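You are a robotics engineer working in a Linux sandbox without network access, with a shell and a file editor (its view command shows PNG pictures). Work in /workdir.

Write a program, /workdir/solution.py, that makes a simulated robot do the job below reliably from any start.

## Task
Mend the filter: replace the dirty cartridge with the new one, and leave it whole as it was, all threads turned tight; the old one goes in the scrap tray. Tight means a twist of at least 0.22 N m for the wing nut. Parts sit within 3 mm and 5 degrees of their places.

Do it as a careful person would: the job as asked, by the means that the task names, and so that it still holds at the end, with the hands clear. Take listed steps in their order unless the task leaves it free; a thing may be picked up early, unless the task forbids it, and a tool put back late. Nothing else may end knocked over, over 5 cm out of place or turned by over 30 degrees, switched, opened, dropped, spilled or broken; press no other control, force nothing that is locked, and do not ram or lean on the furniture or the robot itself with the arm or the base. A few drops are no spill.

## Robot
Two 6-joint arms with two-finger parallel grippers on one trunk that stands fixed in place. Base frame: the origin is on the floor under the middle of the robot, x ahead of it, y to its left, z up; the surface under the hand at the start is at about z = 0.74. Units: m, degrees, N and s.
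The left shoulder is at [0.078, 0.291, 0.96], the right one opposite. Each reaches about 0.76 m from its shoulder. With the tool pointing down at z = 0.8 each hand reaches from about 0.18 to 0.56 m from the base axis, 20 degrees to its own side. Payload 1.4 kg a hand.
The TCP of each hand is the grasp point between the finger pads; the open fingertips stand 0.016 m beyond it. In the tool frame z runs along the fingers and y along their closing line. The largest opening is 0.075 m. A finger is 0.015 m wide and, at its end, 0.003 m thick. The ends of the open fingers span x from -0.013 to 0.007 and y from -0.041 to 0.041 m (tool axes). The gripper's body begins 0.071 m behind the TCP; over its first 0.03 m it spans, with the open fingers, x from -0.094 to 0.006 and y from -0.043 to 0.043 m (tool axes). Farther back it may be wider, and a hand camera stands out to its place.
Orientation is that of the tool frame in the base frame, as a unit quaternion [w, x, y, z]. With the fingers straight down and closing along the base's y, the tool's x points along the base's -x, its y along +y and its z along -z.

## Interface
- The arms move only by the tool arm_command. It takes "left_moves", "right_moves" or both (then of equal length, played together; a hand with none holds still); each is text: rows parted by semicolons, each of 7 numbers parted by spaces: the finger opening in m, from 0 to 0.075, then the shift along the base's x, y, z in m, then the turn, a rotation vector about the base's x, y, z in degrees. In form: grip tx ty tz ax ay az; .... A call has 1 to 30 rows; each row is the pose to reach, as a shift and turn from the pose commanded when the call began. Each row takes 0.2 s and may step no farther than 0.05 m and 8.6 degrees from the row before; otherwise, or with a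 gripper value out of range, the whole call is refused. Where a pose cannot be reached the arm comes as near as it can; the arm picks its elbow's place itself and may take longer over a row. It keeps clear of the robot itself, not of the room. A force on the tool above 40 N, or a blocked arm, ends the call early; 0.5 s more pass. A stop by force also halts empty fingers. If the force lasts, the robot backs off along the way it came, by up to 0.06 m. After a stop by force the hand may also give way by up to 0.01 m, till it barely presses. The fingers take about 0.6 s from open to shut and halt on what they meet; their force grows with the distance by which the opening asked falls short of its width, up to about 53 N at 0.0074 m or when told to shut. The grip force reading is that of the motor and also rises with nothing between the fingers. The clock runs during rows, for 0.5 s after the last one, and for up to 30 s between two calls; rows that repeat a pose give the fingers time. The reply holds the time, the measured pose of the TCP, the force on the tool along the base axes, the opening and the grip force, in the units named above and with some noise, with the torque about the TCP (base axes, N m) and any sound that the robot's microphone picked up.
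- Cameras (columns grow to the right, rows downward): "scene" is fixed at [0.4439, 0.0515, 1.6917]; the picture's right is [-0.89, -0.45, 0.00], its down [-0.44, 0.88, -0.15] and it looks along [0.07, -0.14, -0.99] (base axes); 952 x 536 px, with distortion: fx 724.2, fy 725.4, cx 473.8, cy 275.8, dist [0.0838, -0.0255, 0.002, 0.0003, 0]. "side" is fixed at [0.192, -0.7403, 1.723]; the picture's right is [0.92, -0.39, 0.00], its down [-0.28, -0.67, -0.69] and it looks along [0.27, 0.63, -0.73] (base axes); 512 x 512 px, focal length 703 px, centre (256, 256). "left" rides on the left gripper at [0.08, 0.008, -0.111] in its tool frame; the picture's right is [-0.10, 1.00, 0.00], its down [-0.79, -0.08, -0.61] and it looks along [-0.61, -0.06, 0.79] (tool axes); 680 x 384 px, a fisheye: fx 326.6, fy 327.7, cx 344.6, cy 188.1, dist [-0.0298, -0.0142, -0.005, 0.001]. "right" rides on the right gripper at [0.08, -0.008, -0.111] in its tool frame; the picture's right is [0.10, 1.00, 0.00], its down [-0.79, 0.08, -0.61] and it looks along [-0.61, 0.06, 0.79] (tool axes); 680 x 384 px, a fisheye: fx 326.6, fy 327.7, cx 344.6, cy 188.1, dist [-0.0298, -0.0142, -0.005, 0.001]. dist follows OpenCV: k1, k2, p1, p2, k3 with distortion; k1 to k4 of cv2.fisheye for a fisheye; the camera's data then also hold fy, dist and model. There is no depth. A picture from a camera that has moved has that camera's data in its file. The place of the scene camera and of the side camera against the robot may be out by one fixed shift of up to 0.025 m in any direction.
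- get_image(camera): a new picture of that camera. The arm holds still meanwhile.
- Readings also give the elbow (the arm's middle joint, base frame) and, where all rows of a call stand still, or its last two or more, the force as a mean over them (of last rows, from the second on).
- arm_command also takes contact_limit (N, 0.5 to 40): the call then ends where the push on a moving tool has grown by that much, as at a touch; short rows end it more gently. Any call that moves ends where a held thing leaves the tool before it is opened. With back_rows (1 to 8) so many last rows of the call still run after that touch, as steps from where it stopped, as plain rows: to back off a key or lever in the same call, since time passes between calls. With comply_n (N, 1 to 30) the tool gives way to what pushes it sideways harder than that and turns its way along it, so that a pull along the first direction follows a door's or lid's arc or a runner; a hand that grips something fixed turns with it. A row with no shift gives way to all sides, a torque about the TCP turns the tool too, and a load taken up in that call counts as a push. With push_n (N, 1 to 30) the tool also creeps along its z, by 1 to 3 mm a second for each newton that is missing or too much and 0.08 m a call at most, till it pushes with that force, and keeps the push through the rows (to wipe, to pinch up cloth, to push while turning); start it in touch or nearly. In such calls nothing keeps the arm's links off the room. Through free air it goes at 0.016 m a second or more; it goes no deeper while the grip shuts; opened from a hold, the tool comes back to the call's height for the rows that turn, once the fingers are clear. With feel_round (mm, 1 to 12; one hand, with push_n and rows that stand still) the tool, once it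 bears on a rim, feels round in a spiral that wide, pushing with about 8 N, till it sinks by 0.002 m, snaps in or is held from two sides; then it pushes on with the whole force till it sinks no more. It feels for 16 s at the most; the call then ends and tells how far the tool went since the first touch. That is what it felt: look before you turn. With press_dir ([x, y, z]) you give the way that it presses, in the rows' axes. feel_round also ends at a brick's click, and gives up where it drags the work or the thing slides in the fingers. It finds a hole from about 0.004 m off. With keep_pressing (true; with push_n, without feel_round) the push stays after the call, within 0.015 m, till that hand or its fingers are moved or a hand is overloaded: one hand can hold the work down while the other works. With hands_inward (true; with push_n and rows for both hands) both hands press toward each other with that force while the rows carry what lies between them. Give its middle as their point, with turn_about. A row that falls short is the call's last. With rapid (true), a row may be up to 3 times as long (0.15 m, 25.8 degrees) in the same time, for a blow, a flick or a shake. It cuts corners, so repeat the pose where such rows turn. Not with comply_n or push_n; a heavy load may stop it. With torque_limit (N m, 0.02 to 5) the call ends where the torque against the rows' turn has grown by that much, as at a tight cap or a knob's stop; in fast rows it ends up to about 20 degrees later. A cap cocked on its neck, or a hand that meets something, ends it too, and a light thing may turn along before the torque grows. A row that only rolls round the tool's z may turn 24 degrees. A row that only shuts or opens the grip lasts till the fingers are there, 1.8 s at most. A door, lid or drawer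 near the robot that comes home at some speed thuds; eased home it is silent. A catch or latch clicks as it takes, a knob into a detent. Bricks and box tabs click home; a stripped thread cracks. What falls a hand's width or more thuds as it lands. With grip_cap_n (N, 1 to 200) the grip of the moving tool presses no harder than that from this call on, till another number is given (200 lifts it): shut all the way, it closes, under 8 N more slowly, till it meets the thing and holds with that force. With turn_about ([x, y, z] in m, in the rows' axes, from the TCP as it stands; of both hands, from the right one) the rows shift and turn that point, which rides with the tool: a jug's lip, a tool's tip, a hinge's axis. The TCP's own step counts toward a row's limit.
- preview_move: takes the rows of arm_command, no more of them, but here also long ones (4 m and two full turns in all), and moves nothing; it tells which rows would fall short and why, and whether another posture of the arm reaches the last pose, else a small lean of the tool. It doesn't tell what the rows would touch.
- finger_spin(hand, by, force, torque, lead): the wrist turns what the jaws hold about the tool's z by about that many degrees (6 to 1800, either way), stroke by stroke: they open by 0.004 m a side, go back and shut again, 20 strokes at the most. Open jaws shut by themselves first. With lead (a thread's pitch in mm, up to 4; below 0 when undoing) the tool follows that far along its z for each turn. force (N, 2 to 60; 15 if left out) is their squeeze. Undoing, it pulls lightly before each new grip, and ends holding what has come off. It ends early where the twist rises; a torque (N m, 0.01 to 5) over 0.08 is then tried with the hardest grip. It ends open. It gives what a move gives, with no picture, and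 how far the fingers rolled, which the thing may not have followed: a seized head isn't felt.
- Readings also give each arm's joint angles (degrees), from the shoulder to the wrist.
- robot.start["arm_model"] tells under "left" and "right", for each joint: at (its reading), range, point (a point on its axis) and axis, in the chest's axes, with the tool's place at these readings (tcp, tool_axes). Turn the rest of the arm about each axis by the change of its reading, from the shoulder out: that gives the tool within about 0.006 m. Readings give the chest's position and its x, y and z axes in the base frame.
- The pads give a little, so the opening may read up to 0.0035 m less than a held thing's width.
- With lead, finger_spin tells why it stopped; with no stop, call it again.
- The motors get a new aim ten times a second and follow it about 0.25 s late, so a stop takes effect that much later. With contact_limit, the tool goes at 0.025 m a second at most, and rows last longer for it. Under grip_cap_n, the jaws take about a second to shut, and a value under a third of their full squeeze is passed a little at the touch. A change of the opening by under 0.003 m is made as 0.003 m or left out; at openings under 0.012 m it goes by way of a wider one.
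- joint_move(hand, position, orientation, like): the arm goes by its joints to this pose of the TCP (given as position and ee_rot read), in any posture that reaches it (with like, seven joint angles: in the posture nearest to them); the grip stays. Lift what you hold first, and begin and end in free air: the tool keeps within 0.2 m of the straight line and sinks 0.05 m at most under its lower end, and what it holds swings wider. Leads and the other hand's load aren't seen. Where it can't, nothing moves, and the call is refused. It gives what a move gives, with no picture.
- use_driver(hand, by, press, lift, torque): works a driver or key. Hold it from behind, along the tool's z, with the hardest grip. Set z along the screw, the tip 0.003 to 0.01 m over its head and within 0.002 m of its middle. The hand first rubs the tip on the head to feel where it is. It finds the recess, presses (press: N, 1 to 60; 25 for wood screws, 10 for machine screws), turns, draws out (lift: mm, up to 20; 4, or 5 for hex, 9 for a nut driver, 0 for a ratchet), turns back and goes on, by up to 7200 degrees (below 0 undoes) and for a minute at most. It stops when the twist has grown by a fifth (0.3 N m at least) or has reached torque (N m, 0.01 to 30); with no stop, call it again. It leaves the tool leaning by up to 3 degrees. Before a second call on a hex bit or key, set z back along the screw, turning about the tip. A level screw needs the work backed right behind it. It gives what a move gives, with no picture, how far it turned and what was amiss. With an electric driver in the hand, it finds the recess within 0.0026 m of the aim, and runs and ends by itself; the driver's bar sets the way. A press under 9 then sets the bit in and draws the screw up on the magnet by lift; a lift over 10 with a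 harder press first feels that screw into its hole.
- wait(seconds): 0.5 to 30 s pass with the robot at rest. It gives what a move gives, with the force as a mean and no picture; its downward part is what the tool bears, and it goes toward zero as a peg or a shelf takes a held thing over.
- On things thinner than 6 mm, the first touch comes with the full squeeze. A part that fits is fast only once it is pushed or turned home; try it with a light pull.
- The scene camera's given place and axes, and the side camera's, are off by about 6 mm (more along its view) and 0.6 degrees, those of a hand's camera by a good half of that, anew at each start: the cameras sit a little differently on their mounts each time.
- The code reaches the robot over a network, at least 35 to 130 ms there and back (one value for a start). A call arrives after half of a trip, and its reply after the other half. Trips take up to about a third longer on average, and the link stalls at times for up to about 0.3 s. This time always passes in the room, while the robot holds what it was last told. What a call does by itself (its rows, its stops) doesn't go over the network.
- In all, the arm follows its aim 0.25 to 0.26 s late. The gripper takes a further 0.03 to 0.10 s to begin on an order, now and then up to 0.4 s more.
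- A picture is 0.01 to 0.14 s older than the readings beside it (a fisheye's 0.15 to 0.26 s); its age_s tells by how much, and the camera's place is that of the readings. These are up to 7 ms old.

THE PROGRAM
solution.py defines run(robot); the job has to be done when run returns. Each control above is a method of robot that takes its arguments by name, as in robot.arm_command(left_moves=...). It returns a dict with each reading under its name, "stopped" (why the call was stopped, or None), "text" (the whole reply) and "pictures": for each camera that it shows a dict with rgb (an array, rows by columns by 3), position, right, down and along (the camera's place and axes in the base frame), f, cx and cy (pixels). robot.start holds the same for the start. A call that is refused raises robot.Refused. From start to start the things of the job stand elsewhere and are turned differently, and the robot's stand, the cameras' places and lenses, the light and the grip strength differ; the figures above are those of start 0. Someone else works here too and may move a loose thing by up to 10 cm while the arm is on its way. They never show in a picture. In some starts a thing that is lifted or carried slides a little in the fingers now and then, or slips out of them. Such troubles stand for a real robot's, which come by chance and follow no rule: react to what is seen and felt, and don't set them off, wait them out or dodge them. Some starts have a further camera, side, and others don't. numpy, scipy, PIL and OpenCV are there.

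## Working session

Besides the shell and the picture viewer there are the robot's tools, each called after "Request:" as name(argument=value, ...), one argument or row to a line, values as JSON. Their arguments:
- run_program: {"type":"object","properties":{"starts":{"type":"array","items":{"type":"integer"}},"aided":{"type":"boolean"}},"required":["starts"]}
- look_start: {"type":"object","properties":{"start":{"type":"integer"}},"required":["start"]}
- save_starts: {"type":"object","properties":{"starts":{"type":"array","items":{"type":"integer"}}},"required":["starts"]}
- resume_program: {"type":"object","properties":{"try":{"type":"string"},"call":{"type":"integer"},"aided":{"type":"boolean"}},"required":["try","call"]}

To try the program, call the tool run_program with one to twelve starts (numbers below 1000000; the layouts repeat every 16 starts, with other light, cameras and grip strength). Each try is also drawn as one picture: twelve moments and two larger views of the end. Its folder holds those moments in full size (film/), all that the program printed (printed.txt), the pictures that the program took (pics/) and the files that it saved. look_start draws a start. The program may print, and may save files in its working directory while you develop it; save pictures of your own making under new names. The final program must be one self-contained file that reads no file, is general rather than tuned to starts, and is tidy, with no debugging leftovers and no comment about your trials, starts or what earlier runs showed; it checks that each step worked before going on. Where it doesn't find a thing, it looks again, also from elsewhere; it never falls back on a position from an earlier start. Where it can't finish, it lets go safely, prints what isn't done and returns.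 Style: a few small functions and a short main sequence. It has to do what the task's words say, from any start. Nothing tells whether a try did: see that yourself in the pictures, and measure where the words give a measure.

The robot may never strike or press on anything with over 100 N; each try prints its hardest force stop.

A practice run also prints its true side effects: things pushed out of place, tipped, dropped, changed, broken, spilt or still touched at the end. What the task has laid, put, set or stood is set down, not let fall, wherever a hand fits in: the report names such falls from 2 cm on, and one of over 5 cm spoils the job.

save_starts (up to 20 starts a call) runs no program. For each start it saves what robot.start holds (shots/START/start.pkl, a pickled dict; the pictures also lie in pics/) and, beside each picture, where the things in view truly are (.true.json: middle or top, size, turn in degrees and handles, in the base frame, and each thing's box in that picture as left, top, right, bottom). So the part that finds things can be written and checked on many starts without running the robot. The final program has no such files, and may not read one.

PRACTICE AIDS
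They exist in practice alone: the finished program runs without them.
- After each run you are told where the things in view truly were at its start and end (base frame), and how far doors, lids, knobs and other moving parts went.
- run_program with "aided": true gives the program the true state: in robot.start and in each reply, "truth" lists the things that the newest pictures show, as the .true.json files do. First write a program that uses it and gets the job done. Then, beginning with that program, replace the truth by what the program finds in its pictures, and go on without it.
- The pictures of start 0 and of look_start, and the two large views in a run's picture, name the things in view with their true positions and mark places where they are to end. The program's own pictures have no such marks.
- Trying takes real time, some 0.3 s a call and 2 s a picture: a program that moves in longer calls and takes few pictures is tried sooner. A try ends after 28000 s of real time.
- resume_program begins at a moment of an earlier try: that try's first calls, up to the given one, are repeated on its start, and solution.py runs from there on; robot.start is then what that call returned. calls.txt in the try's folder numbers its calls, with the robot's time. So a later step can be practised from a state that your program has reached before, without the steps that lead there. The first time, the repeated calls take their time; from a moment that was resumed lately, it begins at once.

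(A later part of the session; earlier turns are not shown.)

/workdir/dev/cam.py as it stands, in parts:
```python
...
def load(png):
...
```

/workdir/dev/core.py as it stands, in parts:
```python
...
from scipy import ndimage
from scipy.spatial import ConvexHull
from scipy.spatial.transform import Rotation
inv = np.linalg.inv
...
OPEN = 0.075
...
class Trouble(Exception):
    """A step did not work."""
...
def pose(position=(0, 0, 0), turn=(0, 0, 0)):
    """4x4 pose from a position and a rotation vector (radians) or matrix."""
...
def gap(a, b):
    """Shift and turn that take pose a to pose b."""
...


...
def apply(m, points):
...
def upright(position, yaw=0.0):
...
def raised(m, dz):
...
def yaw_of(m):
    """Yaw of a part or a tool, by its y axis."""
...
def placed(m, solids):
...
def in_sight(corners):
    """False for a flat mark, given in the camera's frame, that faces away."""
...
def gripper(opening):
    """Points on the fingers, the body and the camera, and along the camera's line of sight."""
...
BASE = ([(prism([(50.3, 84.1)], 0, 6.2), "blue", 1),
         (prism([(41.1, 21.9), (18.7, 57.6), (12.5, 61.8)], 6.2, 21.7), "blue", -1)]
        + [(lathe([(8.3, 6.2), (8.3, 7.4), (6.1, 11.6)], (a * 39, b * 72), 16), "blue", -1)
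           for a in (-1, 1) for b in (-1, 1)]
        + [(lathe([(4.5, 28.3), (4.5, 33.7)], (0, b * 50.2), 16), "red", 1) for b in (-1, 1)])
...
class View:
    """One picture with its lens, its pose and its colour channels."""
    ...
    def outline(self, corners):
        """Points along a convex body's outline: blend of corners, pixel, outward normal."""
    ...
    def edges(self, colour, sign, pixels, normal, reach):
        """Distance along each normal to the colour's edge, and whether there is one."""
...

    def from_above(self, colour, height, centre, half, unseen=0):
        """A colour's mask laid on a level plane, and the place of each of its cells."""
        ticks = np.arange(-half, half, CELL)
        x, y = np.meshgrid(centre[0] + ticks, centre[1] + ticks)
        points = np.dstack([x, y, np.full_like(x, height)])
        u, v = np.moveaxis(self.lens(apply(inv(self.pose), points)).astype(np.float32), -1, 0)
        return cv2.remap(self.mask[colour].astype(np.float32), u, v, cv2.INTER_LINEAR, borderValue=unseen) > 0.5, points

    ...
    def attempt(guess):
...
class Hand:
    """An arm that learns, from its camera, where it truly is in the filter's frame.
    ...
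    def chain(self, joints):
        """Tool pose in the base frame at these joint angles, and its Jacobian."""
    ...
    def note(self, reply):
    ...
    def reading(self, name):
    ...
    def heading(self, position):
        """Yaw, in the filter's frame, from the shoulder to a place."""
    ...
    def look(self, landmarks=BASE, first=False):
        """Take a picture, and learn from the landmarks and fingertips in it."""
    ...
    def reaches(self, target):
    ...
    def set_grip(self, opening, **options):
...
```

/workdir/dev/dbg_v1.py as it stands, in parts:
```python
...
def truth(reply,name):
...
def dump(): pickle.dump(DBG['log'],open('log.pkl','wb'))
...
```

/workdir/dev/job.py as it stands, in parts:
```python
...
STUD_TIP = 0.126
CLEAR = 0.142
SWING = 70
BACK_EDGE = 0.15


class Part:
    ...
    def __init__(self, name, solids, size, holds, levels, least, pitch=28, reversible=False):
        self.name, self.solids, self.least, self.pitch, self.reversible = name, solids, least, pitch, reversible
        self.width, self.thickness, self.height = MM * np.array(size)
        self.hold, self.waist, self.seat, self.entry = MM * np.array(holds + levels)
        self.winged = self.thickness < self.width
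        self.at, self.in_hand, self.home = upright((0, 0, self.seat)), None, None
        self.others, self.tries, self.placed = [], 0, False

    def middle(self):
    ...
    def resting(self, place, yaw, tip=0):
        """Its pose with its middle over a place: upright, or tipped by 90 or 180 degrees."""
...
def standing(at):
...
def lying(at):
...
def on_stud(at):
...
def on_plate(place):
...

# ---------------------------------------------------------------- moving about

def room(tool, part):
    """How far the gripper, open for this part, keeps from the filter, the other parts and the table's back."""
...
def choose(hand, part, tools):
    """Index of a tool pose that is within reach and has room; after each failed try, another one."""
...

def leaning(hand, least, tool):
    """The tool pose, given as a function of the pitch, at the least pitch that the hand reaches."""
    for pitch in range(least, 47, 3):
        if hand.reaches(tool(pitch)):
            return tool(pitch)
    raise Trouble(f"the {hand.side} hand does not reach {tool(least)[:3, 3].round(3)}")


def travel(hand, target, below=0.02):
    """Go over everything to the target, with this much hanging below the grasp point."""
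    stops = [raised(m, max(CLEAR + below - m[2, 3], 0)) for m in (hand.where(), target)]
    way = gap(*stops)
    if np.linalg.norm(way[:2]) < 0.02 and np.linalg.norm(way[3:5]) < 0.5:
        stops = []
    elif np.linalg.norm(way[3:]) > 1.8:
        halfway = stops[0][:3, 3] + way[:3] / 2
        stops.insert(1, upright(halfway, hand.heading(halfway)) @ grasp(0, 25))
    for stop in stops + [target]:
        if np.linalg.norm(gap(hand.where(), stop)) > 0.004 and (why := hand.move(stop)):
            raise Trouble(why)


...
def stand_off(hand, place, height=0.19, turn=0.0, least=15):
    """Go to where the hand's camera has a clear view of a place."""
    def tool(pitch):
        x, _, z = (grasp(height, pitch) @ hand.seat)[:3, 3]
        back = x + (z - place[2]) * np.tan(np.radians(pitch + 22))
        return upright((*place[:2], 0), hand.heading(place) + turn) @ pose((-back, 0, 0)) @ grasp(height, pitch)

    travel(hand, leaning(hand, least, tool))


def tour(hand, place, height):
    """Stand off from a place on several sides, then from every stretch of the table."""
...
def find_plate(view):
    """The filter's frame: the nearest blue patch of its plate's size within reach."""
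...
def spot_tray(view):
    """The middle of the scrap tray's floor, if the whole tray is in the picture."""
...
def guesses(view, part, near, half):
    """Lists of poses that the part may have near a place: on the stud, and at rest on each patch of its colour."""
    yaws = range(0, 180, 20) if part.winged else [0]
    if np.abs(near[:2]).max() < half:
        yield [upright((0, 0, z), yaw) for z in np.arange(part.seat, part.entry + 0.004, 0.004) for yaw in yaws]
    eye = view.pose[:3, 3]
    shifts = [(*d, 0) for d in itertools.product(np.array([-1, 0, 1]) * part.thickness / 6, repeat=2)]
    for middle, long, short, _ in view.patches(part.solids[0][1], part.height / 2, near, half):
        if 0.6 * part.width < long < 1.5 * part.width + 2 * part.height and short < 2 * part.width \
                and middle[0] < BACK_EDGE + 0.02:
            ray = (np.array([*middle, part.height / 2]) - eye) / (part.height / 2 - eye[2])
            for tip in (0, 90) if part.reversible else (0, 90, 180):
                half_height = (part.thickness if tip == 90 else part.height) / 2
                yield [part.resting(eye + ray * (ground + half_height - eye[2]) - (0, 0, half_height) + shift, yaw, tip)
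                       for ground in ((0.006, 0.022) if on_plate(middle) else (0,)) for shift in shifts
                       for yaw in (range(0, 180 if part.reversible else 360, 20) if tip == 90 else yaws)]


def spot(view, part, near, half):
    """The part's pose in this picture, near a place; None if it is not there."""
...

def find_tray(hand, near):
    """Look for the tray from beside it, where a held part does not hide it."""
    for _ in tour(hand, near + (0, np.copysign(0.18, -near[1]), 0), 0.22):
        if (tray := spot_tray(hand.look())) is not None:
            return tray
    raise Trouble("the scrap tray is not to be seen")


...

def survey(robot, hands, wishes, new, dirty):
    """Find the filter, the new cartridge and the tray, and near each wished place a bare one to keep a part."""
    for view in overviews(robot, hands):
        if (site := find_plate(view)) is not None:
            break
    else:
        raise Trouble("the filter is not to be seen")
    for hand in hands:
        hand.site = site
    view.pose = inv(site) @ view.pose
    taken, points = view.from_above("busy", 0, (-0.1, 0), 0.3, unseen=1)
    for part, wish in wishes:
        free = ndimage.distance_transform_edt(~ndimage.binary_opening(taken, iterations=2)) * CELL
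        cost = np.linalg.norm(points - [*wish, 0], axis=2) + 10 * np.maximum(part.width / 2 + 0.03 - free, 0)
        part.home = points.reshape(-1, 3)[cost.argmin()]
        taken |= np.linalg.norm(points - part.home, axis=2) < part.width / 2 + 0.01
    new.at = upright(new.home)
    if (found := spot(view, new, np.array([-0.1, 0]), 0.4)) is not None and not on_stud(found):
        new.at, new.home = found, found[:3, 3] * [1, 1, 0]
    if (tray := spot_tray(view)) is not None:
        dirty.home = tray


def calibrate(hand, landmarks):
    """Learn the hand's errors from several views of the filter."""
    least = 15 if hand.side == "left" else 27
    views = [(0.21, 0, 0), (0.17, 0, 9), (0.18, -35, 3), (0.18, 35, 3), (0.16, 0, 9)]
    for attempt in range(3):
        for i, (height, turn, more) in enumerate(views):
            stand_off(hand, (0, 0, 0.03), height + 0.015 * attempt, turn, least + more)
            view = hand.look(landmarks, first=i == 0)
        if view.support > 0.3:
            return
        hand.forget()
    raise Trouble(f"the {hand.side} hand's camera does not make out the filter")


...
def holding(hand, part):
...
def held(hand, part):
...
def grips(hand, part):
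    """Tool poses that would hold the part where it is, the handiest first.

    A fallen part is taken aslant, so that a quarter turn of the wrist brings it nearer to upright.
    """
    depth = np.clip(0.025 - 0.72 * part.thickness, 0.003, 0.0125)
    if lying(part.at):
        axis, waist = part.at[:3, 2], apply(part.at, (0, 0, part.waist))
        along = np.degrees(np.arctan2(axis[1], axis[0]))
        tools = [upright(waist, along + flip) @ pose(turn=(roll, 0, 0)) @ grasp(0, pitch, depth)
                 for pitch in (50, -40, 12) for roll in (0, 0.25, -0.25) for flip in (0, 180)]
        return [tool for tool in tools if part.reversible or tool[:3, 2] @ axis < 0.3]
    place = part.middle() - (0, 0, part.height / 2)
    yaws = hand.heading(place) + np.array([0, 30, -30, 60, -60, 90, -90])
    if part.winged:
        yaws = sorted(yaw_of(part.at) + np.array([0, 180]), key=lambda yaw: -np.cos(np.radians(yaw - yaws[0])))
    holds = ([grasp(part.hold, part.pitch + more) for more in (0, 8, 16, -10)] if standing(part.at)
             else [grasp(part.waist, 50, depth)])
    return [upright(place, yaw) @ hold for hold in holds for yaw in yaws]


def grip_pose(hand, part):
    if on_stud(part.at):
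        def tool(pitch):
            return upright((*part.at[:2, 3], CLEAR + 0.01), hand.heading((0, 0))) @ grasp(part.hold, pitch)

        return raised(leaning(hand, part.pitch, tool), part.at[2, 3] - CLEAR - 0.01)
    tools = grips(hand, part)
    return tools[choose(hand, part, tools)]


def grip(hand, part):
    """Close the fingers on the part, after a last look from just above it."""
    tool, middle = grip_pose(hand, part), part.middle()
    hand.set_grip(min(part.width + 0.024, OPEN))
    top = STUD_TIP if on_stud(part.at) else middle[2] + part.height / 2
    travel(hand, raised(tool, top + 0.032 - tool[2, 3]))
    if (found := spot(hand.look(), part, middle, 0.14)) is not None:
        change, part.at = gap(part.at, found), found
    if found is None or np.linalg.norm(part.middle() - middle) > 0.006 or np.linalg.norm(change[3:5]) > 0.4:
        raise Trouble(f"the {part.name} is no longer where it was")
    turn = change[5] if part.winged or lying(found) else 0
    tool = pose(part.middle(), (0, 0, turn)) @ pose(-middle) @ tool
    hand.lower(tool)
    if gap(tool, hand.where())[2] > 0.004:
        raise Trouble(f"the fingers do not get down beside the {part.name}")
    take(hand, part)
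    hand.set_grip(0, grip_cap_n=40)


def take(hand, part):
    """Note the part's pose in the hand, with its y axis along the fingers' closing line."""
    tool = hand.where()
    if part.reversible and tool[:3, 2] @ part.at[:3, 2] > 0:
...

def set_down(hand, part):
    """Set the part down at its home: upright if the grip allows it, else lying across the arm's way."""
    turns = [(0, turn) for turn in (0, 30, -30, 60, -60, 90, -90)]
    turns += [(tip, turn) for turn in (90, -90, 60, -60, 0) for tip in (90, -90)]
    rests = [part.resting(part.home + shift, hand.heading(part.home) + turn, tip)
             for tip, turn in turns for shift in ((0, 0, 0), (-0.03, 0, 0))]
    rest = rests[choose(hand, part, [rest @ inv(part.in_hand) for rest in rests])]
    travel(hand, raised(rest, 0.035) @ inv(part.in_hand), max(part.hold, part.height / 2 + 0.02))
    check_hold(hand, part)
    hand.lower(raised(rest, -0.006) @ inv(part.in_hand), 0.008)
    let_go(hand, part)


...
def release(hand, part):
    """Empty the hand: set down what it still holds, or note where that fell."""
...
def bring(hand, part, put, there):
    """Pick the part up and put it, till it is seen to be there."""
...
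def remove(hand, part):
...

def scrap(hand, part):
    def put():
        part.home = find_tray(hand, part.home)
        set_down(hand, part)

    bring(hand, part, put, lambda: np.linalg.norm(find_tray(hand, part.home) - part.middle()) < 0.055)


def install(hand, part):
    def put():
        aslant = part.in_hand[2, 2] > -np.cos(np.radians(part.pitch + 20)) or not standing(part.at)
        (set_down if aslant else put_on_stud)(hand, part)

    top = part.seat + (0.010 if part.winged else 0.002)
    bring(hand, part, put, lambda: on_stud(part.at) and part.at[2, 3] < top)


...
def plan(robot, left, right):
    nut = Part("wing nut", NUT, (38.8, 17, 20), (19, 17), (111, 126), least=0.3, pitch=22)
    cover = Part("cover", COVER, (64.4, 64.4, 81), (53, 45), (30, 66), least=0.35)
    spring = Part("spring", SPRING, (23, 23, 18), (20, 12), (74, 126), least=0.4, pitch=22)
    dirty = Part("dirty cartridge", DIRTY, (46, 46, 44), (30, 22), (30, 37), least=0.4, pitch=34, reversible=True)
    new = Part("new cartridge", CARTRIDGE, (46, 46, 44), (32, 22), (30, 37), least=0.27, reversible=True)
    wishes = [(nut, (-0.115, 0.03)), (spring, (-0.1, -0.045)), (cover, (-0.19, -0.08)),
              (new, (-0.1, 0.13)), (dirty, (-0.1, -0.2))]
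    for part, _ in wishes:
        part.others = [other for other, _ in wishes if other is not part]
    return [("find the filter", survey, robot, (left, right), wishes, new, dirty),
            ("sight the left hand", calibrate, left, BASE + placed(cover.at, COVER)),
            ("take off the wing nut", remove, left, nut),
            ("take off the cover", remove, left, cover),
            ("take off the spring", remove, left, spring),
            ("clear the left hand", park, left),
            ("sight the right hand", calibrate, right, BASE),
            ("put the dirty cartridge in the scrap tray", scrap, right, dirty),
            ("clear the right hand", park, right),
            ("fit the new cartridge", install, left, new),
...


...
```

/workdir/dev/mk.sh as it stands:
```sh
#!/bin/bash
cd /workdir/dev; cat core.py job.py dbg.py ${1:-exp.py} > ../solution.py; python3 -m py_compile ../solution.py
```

```bash
cd /workdir/dev; cat > dbg.py <<'E'


# ---- development harness (not part of the final program)
import pickle, time, traceback, os, sys, builtins, zlib
np.set_printoptions(precision=1,suppress=True,linewidth=220)
DBG=dict(n=0,log=[],matches=[],resume=None,t0=time.time(),drops=[],short=[],part=None,way=0,go_on=False)
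LOG=open('log.txt','w')
def print(*a,**k):
    builtins.print(*a,file=LOG,flush=True)
    if str(a[0]).startswith(('Trying','Stopped','DROP','Traceback')): DBG['short'].append(' '.join(map(str,a))[:70].replace('Trying again: ',''))
TRUE={'new cartridge':'new cartridge','spring':'filter spring','cover':'finned filter cover','wing nut':'wing nut','dirty cartridge':'dirty cartridge'}
def overlay(view,solids,z=2):
    o=cv2.resize(np.clip(view.rgb*1.25,0,255).astype(np.uint8),None,fx=z,fy=z,interpolation=cv2.INTER_CUBIC)
    for c,col,sg in solids:
        if not in_sight(c): continue
        _,uv,n=view.outline(c); d,ok=view.edges(col,sg,uv,n,2)
        for u,dd,k in zip(uv,d,ok):
            if abs(u).max()<2000: cv2.circle(o,tuple(np.round((u+.5)*z-.5).astype(int)),0,((0,255,0) if abs(dd)<0.8 else (255,255,0)) if k else (0,160,255),1)
    return o
def snap(view,solids=(),tag=''):
    cv2.imwrite(f"d{DBG['robot'].n:04d}_{tag}.jpg",overlay(view,placed(inv(view.pose),solids))[...,::-1],[1,85])
def keep(view,tag,**kw):
    pic=dict(view.picture); pic['rgb']=cv2.imencode('.png',pic['rgb'])[1]
    DBG['log'].append(dict(tag=tag,pic=pic,pose=view.pose.copy(),n=DBG['robot'].n,truth=dict(DBG['robot'].truth),seen=dict(DBG['robot'].seen),**kw))
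_vi=View.__init__
def _vinit(self,picture):
    _vi(self,picture); self.picture=picture; DBG['view']=self
View.__init__=_vinit
class Proxy:
    def __init__(s,robot,n=0): s.r=robot; s.start=robot.start; s.Refused=robot.Refused; s.n=n; s.truth={}; s.seen={}; s.take(robot.start)
    def take(s,r):
        for t in r.get('truth',[]) or []: s.truth[t['name']]=t; s.seen[t['name']]=s.n
    def __getattr__(s,name):
        def call(**kw):
            s.n+=1
            try: r=getattr(s.r,name)(**kw)
            except s.Refused as e: print('     #',s.n,name,'REFUSED',e); raise
            s.take(r)
            extra=[l for l in r['text'].split('\n') if not l.startswith(('left','right','chest','clock','taken','truth'))]
            if extra: print('     #',s.n,name,str(extra)[:170])
            return r
        return call
    def t(s,name):
        t=s.truth.get(TRUE.get(name,name))
        return t and ((np.array(t['centre'])-origin())*1000).round(0).tolist()+[t['yaw'],t['tilt']]
def origin():
    t=DBG['robot'].truth.get('scrap')
    DBG.setdefault('origin',np.array(t['top'])+[-0.05,0.23,-0.004] if t else None)
    return DBG['origin'] if DBG['origin'] is not None else np.array([0.5,0.05,0.74])
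def tell(h): return f"open {h.reading('opening')*1000:.1f} F{h.reading('wrist_force')} Tz {h.reading('torque')[2]:.2f}"
def NOTE(tag,part,at,extra='',pic=True):
    robot=DBG['robot']; view=DBG['view']; t=robot.truth.get(TRUE[part.name]); err=''
    if t:
        err=f"true {robot.t(part.name)}" + ('' if robot.seen[TRUE[part.name]]>=robot.n-1 else '(old)')
        if at is not None: err+=f" err {(apply(at,[0,0,part.height/2])+origin()-t['centre'])*1000}"
    where='None' if at is None else f"{at[:3,3]*1000} yaw {yaw_of(at):.0f} tilt {np.degrees(np.arccos(np.clip(at[2,2],-1,1))):.1f}"
    print(f'  [{robot.n}]',tag,part.name,where,'share',sorted(round(float(m[1]),2) for m in DBG['matches'])[::-1][:4],f'marks {getattr(view,"support",0):.2f}',err,extra)
    if pic:
        snap(view,BASE+(placed(at,part.solids) if at is not None else []),f'{tag}_{part.name.split()[0]}'); keep(view,tag,name=part.name,at=at,before=part.at.copy())
    DBG['matches']=[]
def wrap(name,after,before=None):
    f=globals()[name]
    def g(*a,**k):
        b=before and before(*a,**k)
        r=f(*a,**k); after(r,b,*a,**k); return r
    globals()[name]=g
wrap('match',lambda r,b,*a: DBG['matches'].append(r))
wrap('spot',lambda r,b,view,part,*a: NOTE('spot',part,r))
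wrap('check_hold',lambda r,b,hand,part: NOTE('hold',part,hand.where()@part.in_hand,f"moved {gap(b,part.in_hand)*[1000,1000,1000,57.3,57.3,57.3]} {tell(hand)}"),lambda hand,part: part.in_hand.copy())
_see=see_nut
def see_nut(hand,nut):
    DBG['n']+=1
    try: _see(hand,nut)
    finally: NOTE('nut',nut,nut.at,pic=DBG['n']%8==1 or DBG['matches'][-1][1]<0.3)
wrap('stroke',lambda r,b,hand,nut,way,lead=0,**k: (lead or r[1]) and print('     stroke',way,'lead',lead,r[0],r[1][:60],tell(hand)))
wrap('spot_tray',lambda r,b,*a: (print(f"  [{DBG['robot'].n}] tray",None if r is None else r*1000,DBG['robot'].t('scrap tray')),snap(DBG['view'],[],'tray'),keep(DBG['view'],'tray',at=r)))
wrap('let_go',lambda r,b,hand,part: print(f"  [{DBG['robot'].n}] let go {part.name} at",part.at[:3,3]*1000,f"tilt {np.degrees(np.arccos(np.clip(part.at[2,2],-1,1))):.1f}"))
def _ch(r,b,hand,part,tools):
    m=tools[r]; print(f"  [{DBG['robot'].n}] chose {r}/{len(tools)} at",m[:3,3]*1000,f"yaw-heading {(yaw_of(m)-hand.heading(m[:3,3])+180)%360-180:.0f} pitch {np.degrees(np.arcsin(-m[2,0])):.0f} roll {np.degrees(np.arcsin(m[2,1])):.0f} room {room(m,part)*1000:.0f}")
wrap('choose',_ch)
def _cal(r,b,hand,l): print('  calibrated',np.degrees(hand.error[:6]),hand.error[6:9]*1000,np.degrees(hand.error[9:12]),hand.error[12:15]*1000,np.degrees(hand.error[15:]),round(DBG['view'].support,2)); snap(DBG['view'],l,'cal')
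wrap('calibrate',_cal)
wrap('survey',lambda r,b,robot,hands,parts,*a: print('  site',hands[0].site[:3,3]*1000,round(yaw_of(hands[0].site),1),[(p.name,(p.home[:2]*1000).round().tolist()) for p,_ in parts]))
# practice drops: DBG['drops'] = [(part name, path length after the pick), ...]
def _picked(r,b,hand,part): DBG['part']=part; DBG['way']=0
wrap('pick',_picked)
_send=Hand.send
def _dsend(self,path,**o):
    p=DBG['part']; d=next((d for d in DBG['drops'] if p is not None and d[0]==p.name and d[1]==DBG['step']),None)
    if d and p.in_hand is not None and self.grip==0:
        pts=[self.chain(q)[0][:3,3] for q in [self.aim]+list(path)]
        for k in range(len(path)):
            DBG['way']+=np.linalg.norm(pts[k+1]-pts[k])
            if DBG['way']>d[2] and len(path)>3:
                DBG['drops'].remove(d); start=self.chain(self.aim)[0]; path=list(path)[:k+3]
                rows=[gap(start,self.chain(q)[0])*[1,1,1,*np.degrees([1,1,1])] for q in path]
                text=";".join(" ".join(f"{v:.5f}" for v in (0 if i<k else min(p.width+0.008,OPEN),*row)) for i,row in enumerate(rows))
                self.note(self.robot.arm_command(**{f"{self.side}_moves":text})); self.aim=self.joints
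                print('DROP',p.name,(held(self,p)[:3,3]*1000).round()); DBG['way']=0
                return "the held thing left the tool"
    return _send(self,path,**o)
Hand.send=_dsend
_plan=plan; _run=run
def plan(robot,left,right):
    steps=_plan(robot,left,right)
    parts={a.name:a for s in steps for a in s if isinstance(a,Part)}; DBG['parts']=parts; DBG['hands']=left,right
    first=0
    if DBG['resume']:
        first,robot.n,hs,ps,DBG['origin']=pickle.load(open(DBG['resume'],'rb'))
        for h,d in zip((left,right),hs): h.__dict__.update(d)
        for k,d in ps.items():
            if isinstance(d,dict): parts[k].__dict__.update(d)
            else: parts[k].at,parts[k].in_hand,parts[k].home=d
    def save(i,name):
        pickle.dump((i,robot.n,[{k:v for k,v in h.__dict__.items() if k!='robot'} for h in (left,right)],{k:{a:v for a,v in p.__dict__.items() if a in ('at','in_hand','home','clutter')} for k,p in parts.items()},origin()),open(name,'wb'))
    DBG['save']=save
    def staged(i,task,step):
        def go(*a):
            print(f"STEP {i} {task} call {robot.n} t {time.time()-DBG['t0']:.0f}"); DBG['step']=i
            save(i,f'ck{i}.pkl')
            try: return step(*a)
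            except Trouble as t:
                if not DBG['go_on'] or i not in (2,3,4,7): raise
                print('Stopped (going on)',t)
        return go
    return [(task,staged(i,task,step),*a) for i,(task,step,*a) in enumerate(steps)][first:DBG.get('last')]
_locate=locate
def locate(hand,part):
    if part.tries: DBG['save'](DBG['step'],f"ckc{DBG['robot'].n}.pkl")
    return _locate(hand,part)
def run(robot):
    DBG["robot"]=Proxy(robot)
    if DBG['resume']: DBG['robot'].start=pickle.load(open(os.path.dirname(DBG['resume'])+'/start.pkl','rb'))
    pickle.dump(DBG['robot'].start,open('start.pkl','wb'))
    DBG['rng']=np.random.default_rng(zlib.crc32(DBG['robot'].start['pictures']['scene']['rgb'].tobytes()))
    DBG.get('setup',lambda:0)()
    try: _run(DBG["robot"])
    except Exception: print(traceback.format_exc())
    finally: pickle.dump(DBG['log'],open('log.pkl','wb'))
    print('END',DBG['robot'].n,f"t {time.time()-DBG['t0']:.0f}")
    builtins.print(len(DBG['short']),'notes; last:',DBG['short'][-1:], 'END',DBG['robot'].n,f"t {time.time()-DBG['t0']:.0f}")
E
cat > exp.py <<'E'
def _setup():
    r=DBG['rng']
    DBG['drops']=[('wing nut',2,r.uniform(0.03,0.14)),('cover',3,r.uniform(0.04,0.2)),('spring',4,r.uniform(0.03,0.13)),('dirty cartridge',7,r.uniform(0.04,0.25)),
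                  ('new cartridge',9,r.uniform(0.1,0.28)),('spring',10,r.uniform(0.1,0.22)),('cover',11,r.uniform(0.1,0.3)),('wing nut',12,r.uniform(0.1,0.22))]
    DBG['go_on']=True
DBG['setup']=_setup
_guesses=guesses
def guesses(view,part,near,half):
    t=DBG['robot'].truth.get(TRUE[part.name])
    for g in _guesses(view,part,near,half):
        if part.name!='spring' or t is None or np.linalg.norm((apply(g[len(g)//2],(0,0,part.height/2))+origin()-t['centre'])[:2])<0.02: yield g
def persist(hand, part, attempt):
    part.tries = 0; lost=0
    for _ in range(9):
        try:
            release(hand, part)
            locate(hand, part)
            if attempt():
                return
        except (Trouble, hand.robot.Refused) as trouble:
            print(f"Trying again: {trouble}.")
            part.tries += 1; lost+='not to be seen' in str(trouble) or 'no room' in str(trouble)
            if lost>1: break
    release(hand, part)
    raise Trouble(f"the {part.name} did not get to its place")
E
./mk.sh; cat > /tmp/r2.py <<'E'
exec(open('/workdir/dev/off.py').read())
import time
class R: pass
d='/workdir/runs/015_start6'
r=R(); r.start=pickle.load(open(d+'/start.pkl','rb'))
hands=Hand(r,'left'),Hand(r,'right')
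_,_,hs,ps,o=pickle.load(open(d+'/ck9.pkl','rb'))
for h,x in zip(hands,hs): h.__dict__.update(x)
steps=plan(None,None,None); parts={a.name:a for s in steps for a in s if isinstance(a,Part)}
for k,x in ps.items(): parts[k].at,parts[k].in_hand,parts[k].home=x
def desc(h,m): return f"y{(yaw_of(m)-h.heading(m[:3,3])+180)%360-180:.0f}p{np.degrees(np.arcsin(-m[2,0])):.0f}r{np.degrees(np.arcsin(m[2,1])):.0f}"
for name,h in (('spring',hands[0]),('cover',hands[0]),('dirty cartridge',hands[1])):
  p=parts[name]; keep=p.at
  for xy in ((-0.1,-0.04),(-0.22,-0.15),(0.1,0.0),(0.0,-0.12),(0,0.13)):
    row=[];t0=time.time()
    for yaw in range(0,360,45):
        p.at=p.resting((*xy,0),yaw,90)
        try:
            m=grip_pose(h,p); row.append(desc(h,m))
        except Trouble: row.append('-'); continue
        h.where=lambda m=m:m; take(h,p)
        turns = [(0, turn) for turn in (0, 30, -30, 60, -60, 90, -90)]+[(tip, turn) for turn in (90, -90, 60, -60, 0) for tip in (90, -90)]
        rests = [p.resting(p.home + shift, h.heading(p.home) + turn, tip) for tip, turn in turns for shift in ((0, 0, 0), (-0.03, 0, 0))]
        try: i=choose(h,p,[x@inv(p.in_hand) for x in rests]); row[-1]+='>%d,%d'%turns[i//2]
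        except Trouble: row[-1]+='>-'
    print(name,xy,*row,'%.1f'%((time.time()-t0)/8))
  p.at=keep
E
python3 /tmp/r2.py
```

```text
spring (-0.1, -0.04) y39p12r0>90,-60 y-96p12r0>-90,-90 y-51p12r0>-90,-90 y-6p50r0>-90,0 - y-96p12r0>90,-60 y-51p12r0>90,-60 y-6p12r0>90,-60 0.0
spring (-0.22, -0.15) y60p12r0>90,-60 - - y15p50r0>-90,0 y61p50r0>-90,0 y-74p-39r14>0,0 - y15p12r0>90,-60 0.0
spring (0.1, 0.0) - - y114p-39r-14>0,0 y-21p50r0>-90,0 - - - - 0.0
spring (0.0, -0.12) - - - y-6p50r0>-90,0 y40p50r0>-90,0 - - - 0.1
spring (0, 0.13) y15p12r0>90,-60 y60p12r0>90,-60 y104p-40r0>0,0 y-31p12r0>-90,-90 y15p50r0>-90,0 y-120p-39r14>0,0 y-75p12r0>90,-60 y-30p12r0>90,-60 0.0
cover (-0.1, -0.04) y39p12r0>90,90 y84p12r0>90,90 y-51p12r0>-90,90 y-6p48r14>0,90 y40p50r0>0,90 y85p50r0>0,90 y-51p12r0>90,90 y-6p12r0>90,90 0.0
cover (-0.22, -0.15) y60p12r0>90,90 y104p-40r0>0,0 y-31p50r0>0,90 y15p50r0>0,90 y61p50r0>0,90 y-75p-39r14>0,0 y-30p12r0>90,90 y15p12r0>90,90 0.0
cover (0.1, 0.0) - - y-67p48r14>0,90 y-21p50r0>0,90 - y70p48r-14>0,90 - - 0.0
cover (0.0, -0.12) - y-97p12r14>-90,90 - y-6p50r0>0,90 y40p50r0>0,90 y-96p12r14>90,90 - - 0.1
cover (0, 0.13) y15p12r0>90,90 y60p12r0>90,90 y104p-40r0>0,0 y-31p12r14>-90,90 y15p50r0>0,90 y61p12r0>-90,90 y-75p12r0>90,90 y-30p12r0>90,90 0.0
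dirty cartridge (-0.1, -0.04) y-45p12r-14>-90,90 y1p12r14>-90,90 y46p50r0>0,90 y91p50r0>0,90 y-45p12r-14>-90,90 y1p12r14>-90,90 y46p50r0>0,90 y91p50r0>0,90 0.0
dirty cartridge (-0.22, -0.15) y-46p48r-14>0,90 y-0p12r14>-90,90 y45p48r14>0,90 y91p48r14>0,90 y-46p48r-14>0,90 y-0p12r14>-90,90 y45p48r14>0,90 y91p48r14>0,90 0.0
dirty cartridge (0.1, 0.0) - y11p50r0>0,90 y56p48r-14>0,90 - - y11p50r0>0,90 y56p48r-14>0,90 - 0.0
dirty cartridge (0.0, -0.12) y-29p50r0>0,90 y16p50r0>0,90 y62p50r0>0,90 y-74p-39r14>0,0 y-29p50r0>0,90 y16p50r0>0,90 y62p50r0>0,90 y-74p-39r14>0,0 0.0
dirty cartridge (0, 0.13) y-49p48r14>0,90 y-4p48r-14>0,90 - - y-49p48r14>0,90 y-4p48r-14>0,90 - - 0.1
```

```bash
cd /workdir/dev; python3 - <<'E'
s=open('job.py').read()
def rep(a,b):
    global s
    assert s.count(a)==1,(s.count(a),a)
    s=s.replace(a,b)
def cut(a,b,new):
    global s
    i=s.index(a); j=s.index(b,i); s=s[:i]+new+s[j:]
rep("BACK_EDGE = 0.15\n","FRONT, BACK = -0.24, 0.15\n")
s=s.replace("BACK_EDGE","BACK")
rep('''        self.at, self.in_hand, self.home = upright((0, 0, self.seat)), None, None
        self.others, self.tries, self.placed = [], 0, False
''','''        self.at, self.in_hand, self.placed, self.tries = upright((0, 0, self.seat)), None, False, 0
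        self.table, self.home = None, None
''')
cut("# ---------------------------------------------------------------- moving about","def leaning(",'''class Table:
    """The parts, each with the place near which it is kept, and the clutter that an overview has shown."""

    def __init__(self, homes):
        self.parts, self.clutter, self.tray = list(homes), None, None
        for part, home in homes.items():
            part.table, part.home = self, np.array([*home, 0])

    def room(self, points, part):
        """How far each point keeps from the filter, the other parts and the table's back."""
        posts = [(0, 0, 0.012, STUD_TIP), (0, 0, 0.045, 0.03), (0, 0.05, 0.012, 0.034), (0, -0.05, 0.012, 0.034)]
        posts += [(*other.middle()[:2], other.width * (0.75 if lying(other.at) else 0.5),
                   other.middle()[2] + other.height / 2) for other in self.parts if other is not part]
        gaps = [np.maximum(np.linalg.norm(points[:, :2] - (x, y), axis=1) - radius, points[:, 2] - top)
                for x, y, radius, top in posts
                if not (part.in_hand is None and on_stud(part.at) and np.hypot(x, y) < 0.06)]
        return np.min(gaps + [BACK - points[:, 0]], axis=0)

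    def bare_places(self, part):
        """Places where the part can stand free, the nearest to its home first."""
        ticks = np.arange(-0.14, 0.15, 0.02)
        places = part.home + sorted(itertools.product(ticks, ticks, [0]), key=np.linalg.norm)
        room = np.minimum(self.room(places, part) - 0.015, self.clutter.query(places[:, :2])[0])
        return places[(room > part.width / 2 + 0.02) & (places[:, 0] > FRONT + part.width / 2)]


# ---------------------------------------------------------------- moving about

def choose(hand, part, tools, lift=0.04):
    """Index of a tool pose that is within reach and has room; after each failed try, another one."""
    def fits(tool, margin, wary):
        points = apply(tool, gripper(min(part.width + 0.02, OPEN)))
        low = points[(points[:, 2] < 0.035) & (np.linalg.norm(points - tool[:3, 3], axis=1) > 0.055), :2]
        return (points[:, 2].min() > -0.003 and part.table.room(points, part).min() > margin
                and not (wary and (part.table.clutter.query(low)[0] < margin).any())
                and hand.reaches(tool) and hand.reaches(raised(tool, lift)))

    for margin, wary in ((0.008, True), (0.008, False), (0, False), (-0.005, False)):
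        good = (i for i, tool in enumerate(tools) if fits(tool, margin, wary))
        if good := list(itertools.islice(good, 1 + part.tries % 4)):
            return good[-1]
    raise Trouble(f"the {hand.side} hand has no room for the {part.name}")


''')
cut("def leaning(","def travel(","")
rep('''    travel(hand, leaning(hand, least, tool))
''','''    pitches = [pitch for pitch in range(least, 47, 3) if hand.reaches(tool(pitch))]
    if not pitches:
        raise Trouble(f"the {hand.side} hand gets no view of {np.round(place, 2)}")
    travel(hand, tool(pitches[0]))
''')
cut("def survey(","def calibrate(",'''def survey(robot, hands, table, new):
    """Find the filter, and note what else is on the table."""
    for view in overviews(robot, hands):
        if (site := find_plate(view)) is not None:
            break
    else:
        raise Trouble("the filter is not to be seen")
    for hand in hands:
        hand.site = site
    view.pose = inv(site) @ view.pose
    busy, points = view.from_above("busy", 0, (-0.1, 0), 0.45)
    table.clutter = KDTree(points[ndimage.binary_opening(busy, iterations=2), :2])
    table.tray = spot_tray(view)
    new.at = upright(new.home)
    if (found := spot(view, new, new.home, 0.4)) is not None and not on_stud(found):
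        new.at = found


''')
rep('''def find_tray(hand, near):
    """Look for the tray from beside it, where a held part does not hide it."""
    for _ in tour(hand, near + (0, np.copysign(0.18, -near[1]), 0), 0.22):
        if (tray := spot_tray(hand.look())) is not None:
            return tray
''','''def find_tray(hand, table):
    """Look for the tray from beside it, where a held part does not hide it."""
    beside = np.zeros(3) if table.tray is None else table.tray - (0, np.copysign(0.18, table.tray[1]), 0)
    for _ in tour(hand, beside, 0.22):
        if (tray := spot_tray(hand.look())) is not None:
            table.tray = tray
            return tray
''')
rep("for pitch in (50, -40, 12) for roll","for pitch in (50, -40, 12, 28) for roll")
cut("def grip_pose(","def grip(","")
rep('''    tool, middle = grip_pose(hand, part), part.middle()
''','''    tools, middle = grips(hand, part), part.middle()
    tool = tools[choose(hand, part, tools, CLEAR + 0.01 - part.at[2, 3] if on_stud(part.at) else 0.04)]
''')
rep('''    hand.set_grip(0, grip_cap_n=40)


def take(''','''    hand.set_grip(0, grip_cap_n=40)
    if not holding(hand, part):
        raise Trouble(f"the fingers missed the {part.name}")


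def take(''')
cut("def set_down(","    travel(hand, raised(rest, 0.035)",'''def set_down(hand, part, places=None):
    """Set the part down: upright if the grip allows it, else lying across the arm's way."""
    places = part.table.bare_places(part)[:60] if places is None else places
    for tips, turns in (((0,), (0, 30, -30, 60, -60, 90, -90)), ((90, -90), (90, -90, 60, -60, 0))):
        rests = [part.resting(place, hand.heading(place) + turn, tip)
                 for place in places for turn in turns for tip in tips]
        with contextlib.suppress(Trouble):
            rest = rests[choose(hand, part, [rest @ inv(part.in_hand) for rest in rests])]
            break
    else:
        raise Trouble(f"there is no room to set the {part.name} down")
''')
cut("def scrap(","def install(",'''def scrap(hand, part):
    bring(hand, part, lambda: set_down(hand, part, [find_tray(hand, part.table)]),
          lambda: np.linalg.norm(find_tray(hand, part.table) - part.middle()) < 0.055)


''')
cut("    wishes = [(nut","            (\"sight the left hand\"",'''    table = Table({nut: (-0.115, 0.03), spring: (-0.1, -0.045), cover: (-0.19, -0.08),
                   new: (-0.1, 0.13), dirty: (-0.1, -0.2)})
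    return [("find the filter", survey, robot, (left, right), table, new),
''')
rep('''            ray = (np.array''','''            if part.solids[0][1] == "steel" and not on_plate(middle) and part.table.clutter.query(middle)[0] < 0.008:
                continue
            ray = (np.array''')
open('job.py','w').write(s)
s=open('core.py').read()
rep("import ConvexHull","import ConvexHull, KDTree")
rep("half, unseen=0):","half):")
rep(", cv2.INTER_LINEAR, borderValue=unseen) > 0.5",", cv2.INTER_LINEAR) > 0.5")
open('core.py','w').write(s)
s=open('dbg.py').read()
rep("def _ch(r,b,hand,part,tools):","def _ch(r,b,hand,part,tools,*a):")
rep("room {room(m,part)*1000:.0f}","room {part.table.room(apply(m,gripper(min(part.width+0.02,OPEN))),part).min()*1000:.0f}")
rep("""lambda r,b,robot,hands,parts,*a: print('  site',hands[0].site[:3,3]*1000,round(yaw_of(hands[0].site),1),[(p.name,(p.home[:2]*1000).round().tolist()) for p,_ in parts]))""","""lambda r,b,robot,hands,table,*a: print('  site',hands[0].site[:3,3]*1000,round(yaw_of(hands[0].site),1),[(p.name,(table.bare_places(p)[0,:2]*1000).round().tolist()) for p in table.parts]))""")
rep("first,robot.n,hs,ps,DBG['origin']=pickle.load(open(DBG['resume'],'rb'))","first,robot.n,hs,ps,DBG['origin'],table.clutter,table.tray=pickle.load(open(DBG['resume'],'rb'))")
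rep("    first=0\n","    first=0; table=parts['cover'].table\n")
rep("for k,p in parts.items()},origin())","for k,p in parts.items()},origin(),table.clutter,table.tray)")
rep("('at','in_hand','home','clutter')","('at','in_hand')")
open('dbg.py','w').write(s)
E
./mk.sh; cat > /tmp/r2.py <<'E'
exec(open('/workdir/dev/off.py').read())
import time
class R: pass
d='/workdir/runs/015_start6'
r=R(); r.start=pickle.load(open(d+'/start.pkl','rb'))
hands=Hand(r,'left'),Hand(r,'right')
_,_,hs,ps,o=pickle.load(open(d+'/ck9.pkl','rb'))
steps=plan(None,None,None); parts={a.name:a for s in steps for a in s if isinstance(a,Part)}
table=parts['cover'].table
overviews=lambda *a: [View(r.start['pictures']['scene'])]
t0=time.time(); survey(r,hands,table,parts['new cartridge']); print(time.time()-t0,table.tray,parts['new cartridge'].at[:3,3]*1000,[(p.name,(table.bare_places(p)[0,:2]*1000).round().tolist(),len(table.bare_places(p))) for p in table.parts])
for h,x in zip(hands,hs): h.__dict__.update(x)
for k,x in ps.items(): parts[k].at,parts[k].in_hand,_=x
def desc(h,m): return f"y{(yaw_of(m)-h.heading(m[:3,3])+180)%360-180:.0f}p{np.degrees(np.arcsin(-m[2,0])):.0f}r{np.degrees(np.arcsin(m[2,1])):.0f}"
class Done(Exception): pass
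def travel(hand,t,*a): raise Done(t)
for name,h in (('spring',hands[0]),('cover',hands[0]),('dirty cartridge',hands[1])):
  p=parts[name]; keep=p.at
  for xy in ((-0.1,-0.04),(-0.22,-0.15),(0.1,0.0),(0.0,-0.12),(0,0.13)):
    row=[];t0=time.time()
    for yaw in range(0,360,45):
        p.at=p.resting((*xy,0),yaw,90); p.in_hand=None
        try:
            tools=grips(h,p); m=tools[choose(h,p,tools)]; row.append(desc(h,m))
        except Trouble: row.append('-'); continue
        h.where=lambda m=m:m; take(h,p)
        try: set_down(h,p,[np.array([.05,-.23,.004])] if h.side=='right' else None)
        except Trouble: row[-1]+='>-'
        except Done as e: q=e.args[0]@p.in_hand; row[-1]+=f'>{"U" if standing(q) else "L"}{q[0,3]*100:.0f},{q[1,3]*100:.0f}'
    print(name,xy,*row,'%.1f'%((time.time()-t0)/8))
  p.at=keep; p.in_hand=None
E
python3 /tmp/r2.py
```

```text
Traceback (most recent call last):
  File "/tmp/r2.py", line 11, in <module>
    t0=time.time(); survey(r,hands,table,parts['new cartridge']); print(time.time()-t0,table.tray,parts['new cartridge'].at[:3,3]*1000,[(p.name,(table.bare_places(p)[0,:2]*1000).round().tolist(),len(table.bare_places(p))) for p in table.parts])
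                    ~~~~~~^^^^^^^^^^^^^^^^^^^^^^^^^^^^^^^^^^^^^^
  File "<string>", line 234, in survey
Trouble: the filter is not to be seen
```

```bash
cd /workdir/dev; sed -i "s|View(r.start\['pictures'\]\['scene'\])|View(pickle.load(open('/workdir/runs/015_start9/start.pkl','rb'))['pictures']['scene'])|" /tmp/r2.py; python3 /tmp/r2.py
```

```text
0.3956587314605713 [ 0.1 -0.2  0. ] [-100.  130.    0.] [('wing nut', [-115.0, 30.0], 24), ('spring', [-100.0, -45.0], 60), ('cover', [-130.0, -120.0], 33), ('new cartridge', [-100.0, 90.0], 50), ('dirty cartridge', [-100.0, -200.0], 73)]
spring (-0.1, -0.04) y39p12r0>L-10,-4 y-96p12r0>L-11,-5 y-51p12r0>L-11,-5 y-6p50r0>U-20,4 - y-96p12r0>L-10,-4 y-51p12r0>L-10,-4 y-6p12r0>L-10,-4 0.3
spring (-0.22, -0.15) y60p12r0>L-10,-4 - - y15p50r0>U-20,4 y61p50r0>U-20,4 y-74p-39r14>U-8,-15 - y15p12r0>L-10,-4 0.4
spring (0.1, 0.0) - - y114p-39r-14>U-8,-15 y-21p50r0>U-20,4 - - - - 0.2
spring (0.0, -0.12) - - - y-6p28r0>L-10,-5 y40p28r0>L-10,-5 - - - 0.2
spring (0, 0.13) y15p12r0>L-10,-4 y60p12r0>L-10,-4 y104p-40r0>U-8,-15 y-31p12r0>L-11,-5 y15p50r0>U-20,4 y-120p-39r14>U-8,-15 y-75p12r0>L-10,-4 y-30p12r0>L-10,-4 0.3
cover (-0.1, -0.04) y39p12r0>L-16,-15 y84p12r0>L-16,-15 y-51p12r0>L-10,-9 y-6p48r14>L-15,-26 y40p12r0>L-10,-9 y85p12r0>L-10,-9 y-51p12r0>L-16,-15 y-6p12r0>L-16,-15 0.7
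cover (-0.22, -0.15) y60p12r0>L-16,-15 y104p-39r14>U-13,-12 y-31p12r0>L-10,-9 y15p12r0>L-10,-9 y61p12r0>L-10,-9 y-75p12r0>L-16,-15 y-30p12r0>L-16,-15 y15p12r0>L-16,-15 0.1
cover (0.1, 0.0) - - y-67p48r14>L-15,-26 y-21p50r0>L-15,-26 y25p27r-14>L-10,-9 y70p48r-14>L-15,-26 - - 2.5
cover (0.0, -0.12) - y-97p12r14>L-10,-9 y-51p27r14>L-10,-9 y-6p28r0>L-10,-9 y40p50r0>L-15,-26 y-96p12r14>L-16,-15 - - 1.9
cover (0, 0.13) y15p12r0>L-16,-15 y60p12r0>L-16,-15 y104p-39r-14>U-13,-12 y-31p12r14>L-10,-9 y15p50r0>L-15,-26 y61p12r0>L-10,-9 y-75p12r0>L-16,-15 y-30p12r0>L-16,-15 0.7
dirty cartridge (-0.1, -0.04) y-45p12r-14>L4,-21 y1p12r14>L4,-21 y46p50r0>U5,-23 y91p12r0>L4,-21 y-45p12r-14>L4,-21 y1p12r14>L4,-21 y46p50r0>U5,-23 y-90p12r0>L4,-21 0.1
dirty cartridge (-0.22, -0.15) y-46p48r-14>U5,-23 y-0p27r14>L4,-21 y45p28r0>L4,-21 y91p48r14>U5,-23 y-46p48r-14>U5,-23 y-0p27r14>L4,-21 y45p28r0>L4,-21 y91p48r14>U5,-23 0.0
dirty cartridge (0.1, 0.0) - y11p50r0>U5,-23 y56p48r-14>U5,-23 - - y11p50r0>U5,-23 y56p48r-14>U5,-23 - 0.1
dirty cartridge (0.0, -0.12) y-29p50r0>U5,-23 y16p50r0>U5,-23 y62p12r0>L4,-21 y107p12r0>L4,-21 y-29p50r0>U5,-23 y16p50r0>U5,-23 y62p12r0>L4,-21 y-74p12r0>L4,-21 0.0
dirty cartridge (0, 0.13) y-49p48r14>U5,-23 y-4p48r-14>U5,-23 - - y-49p48r14>U5,-23 y-4p48r-14>U5,-23 - - 0.2
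```

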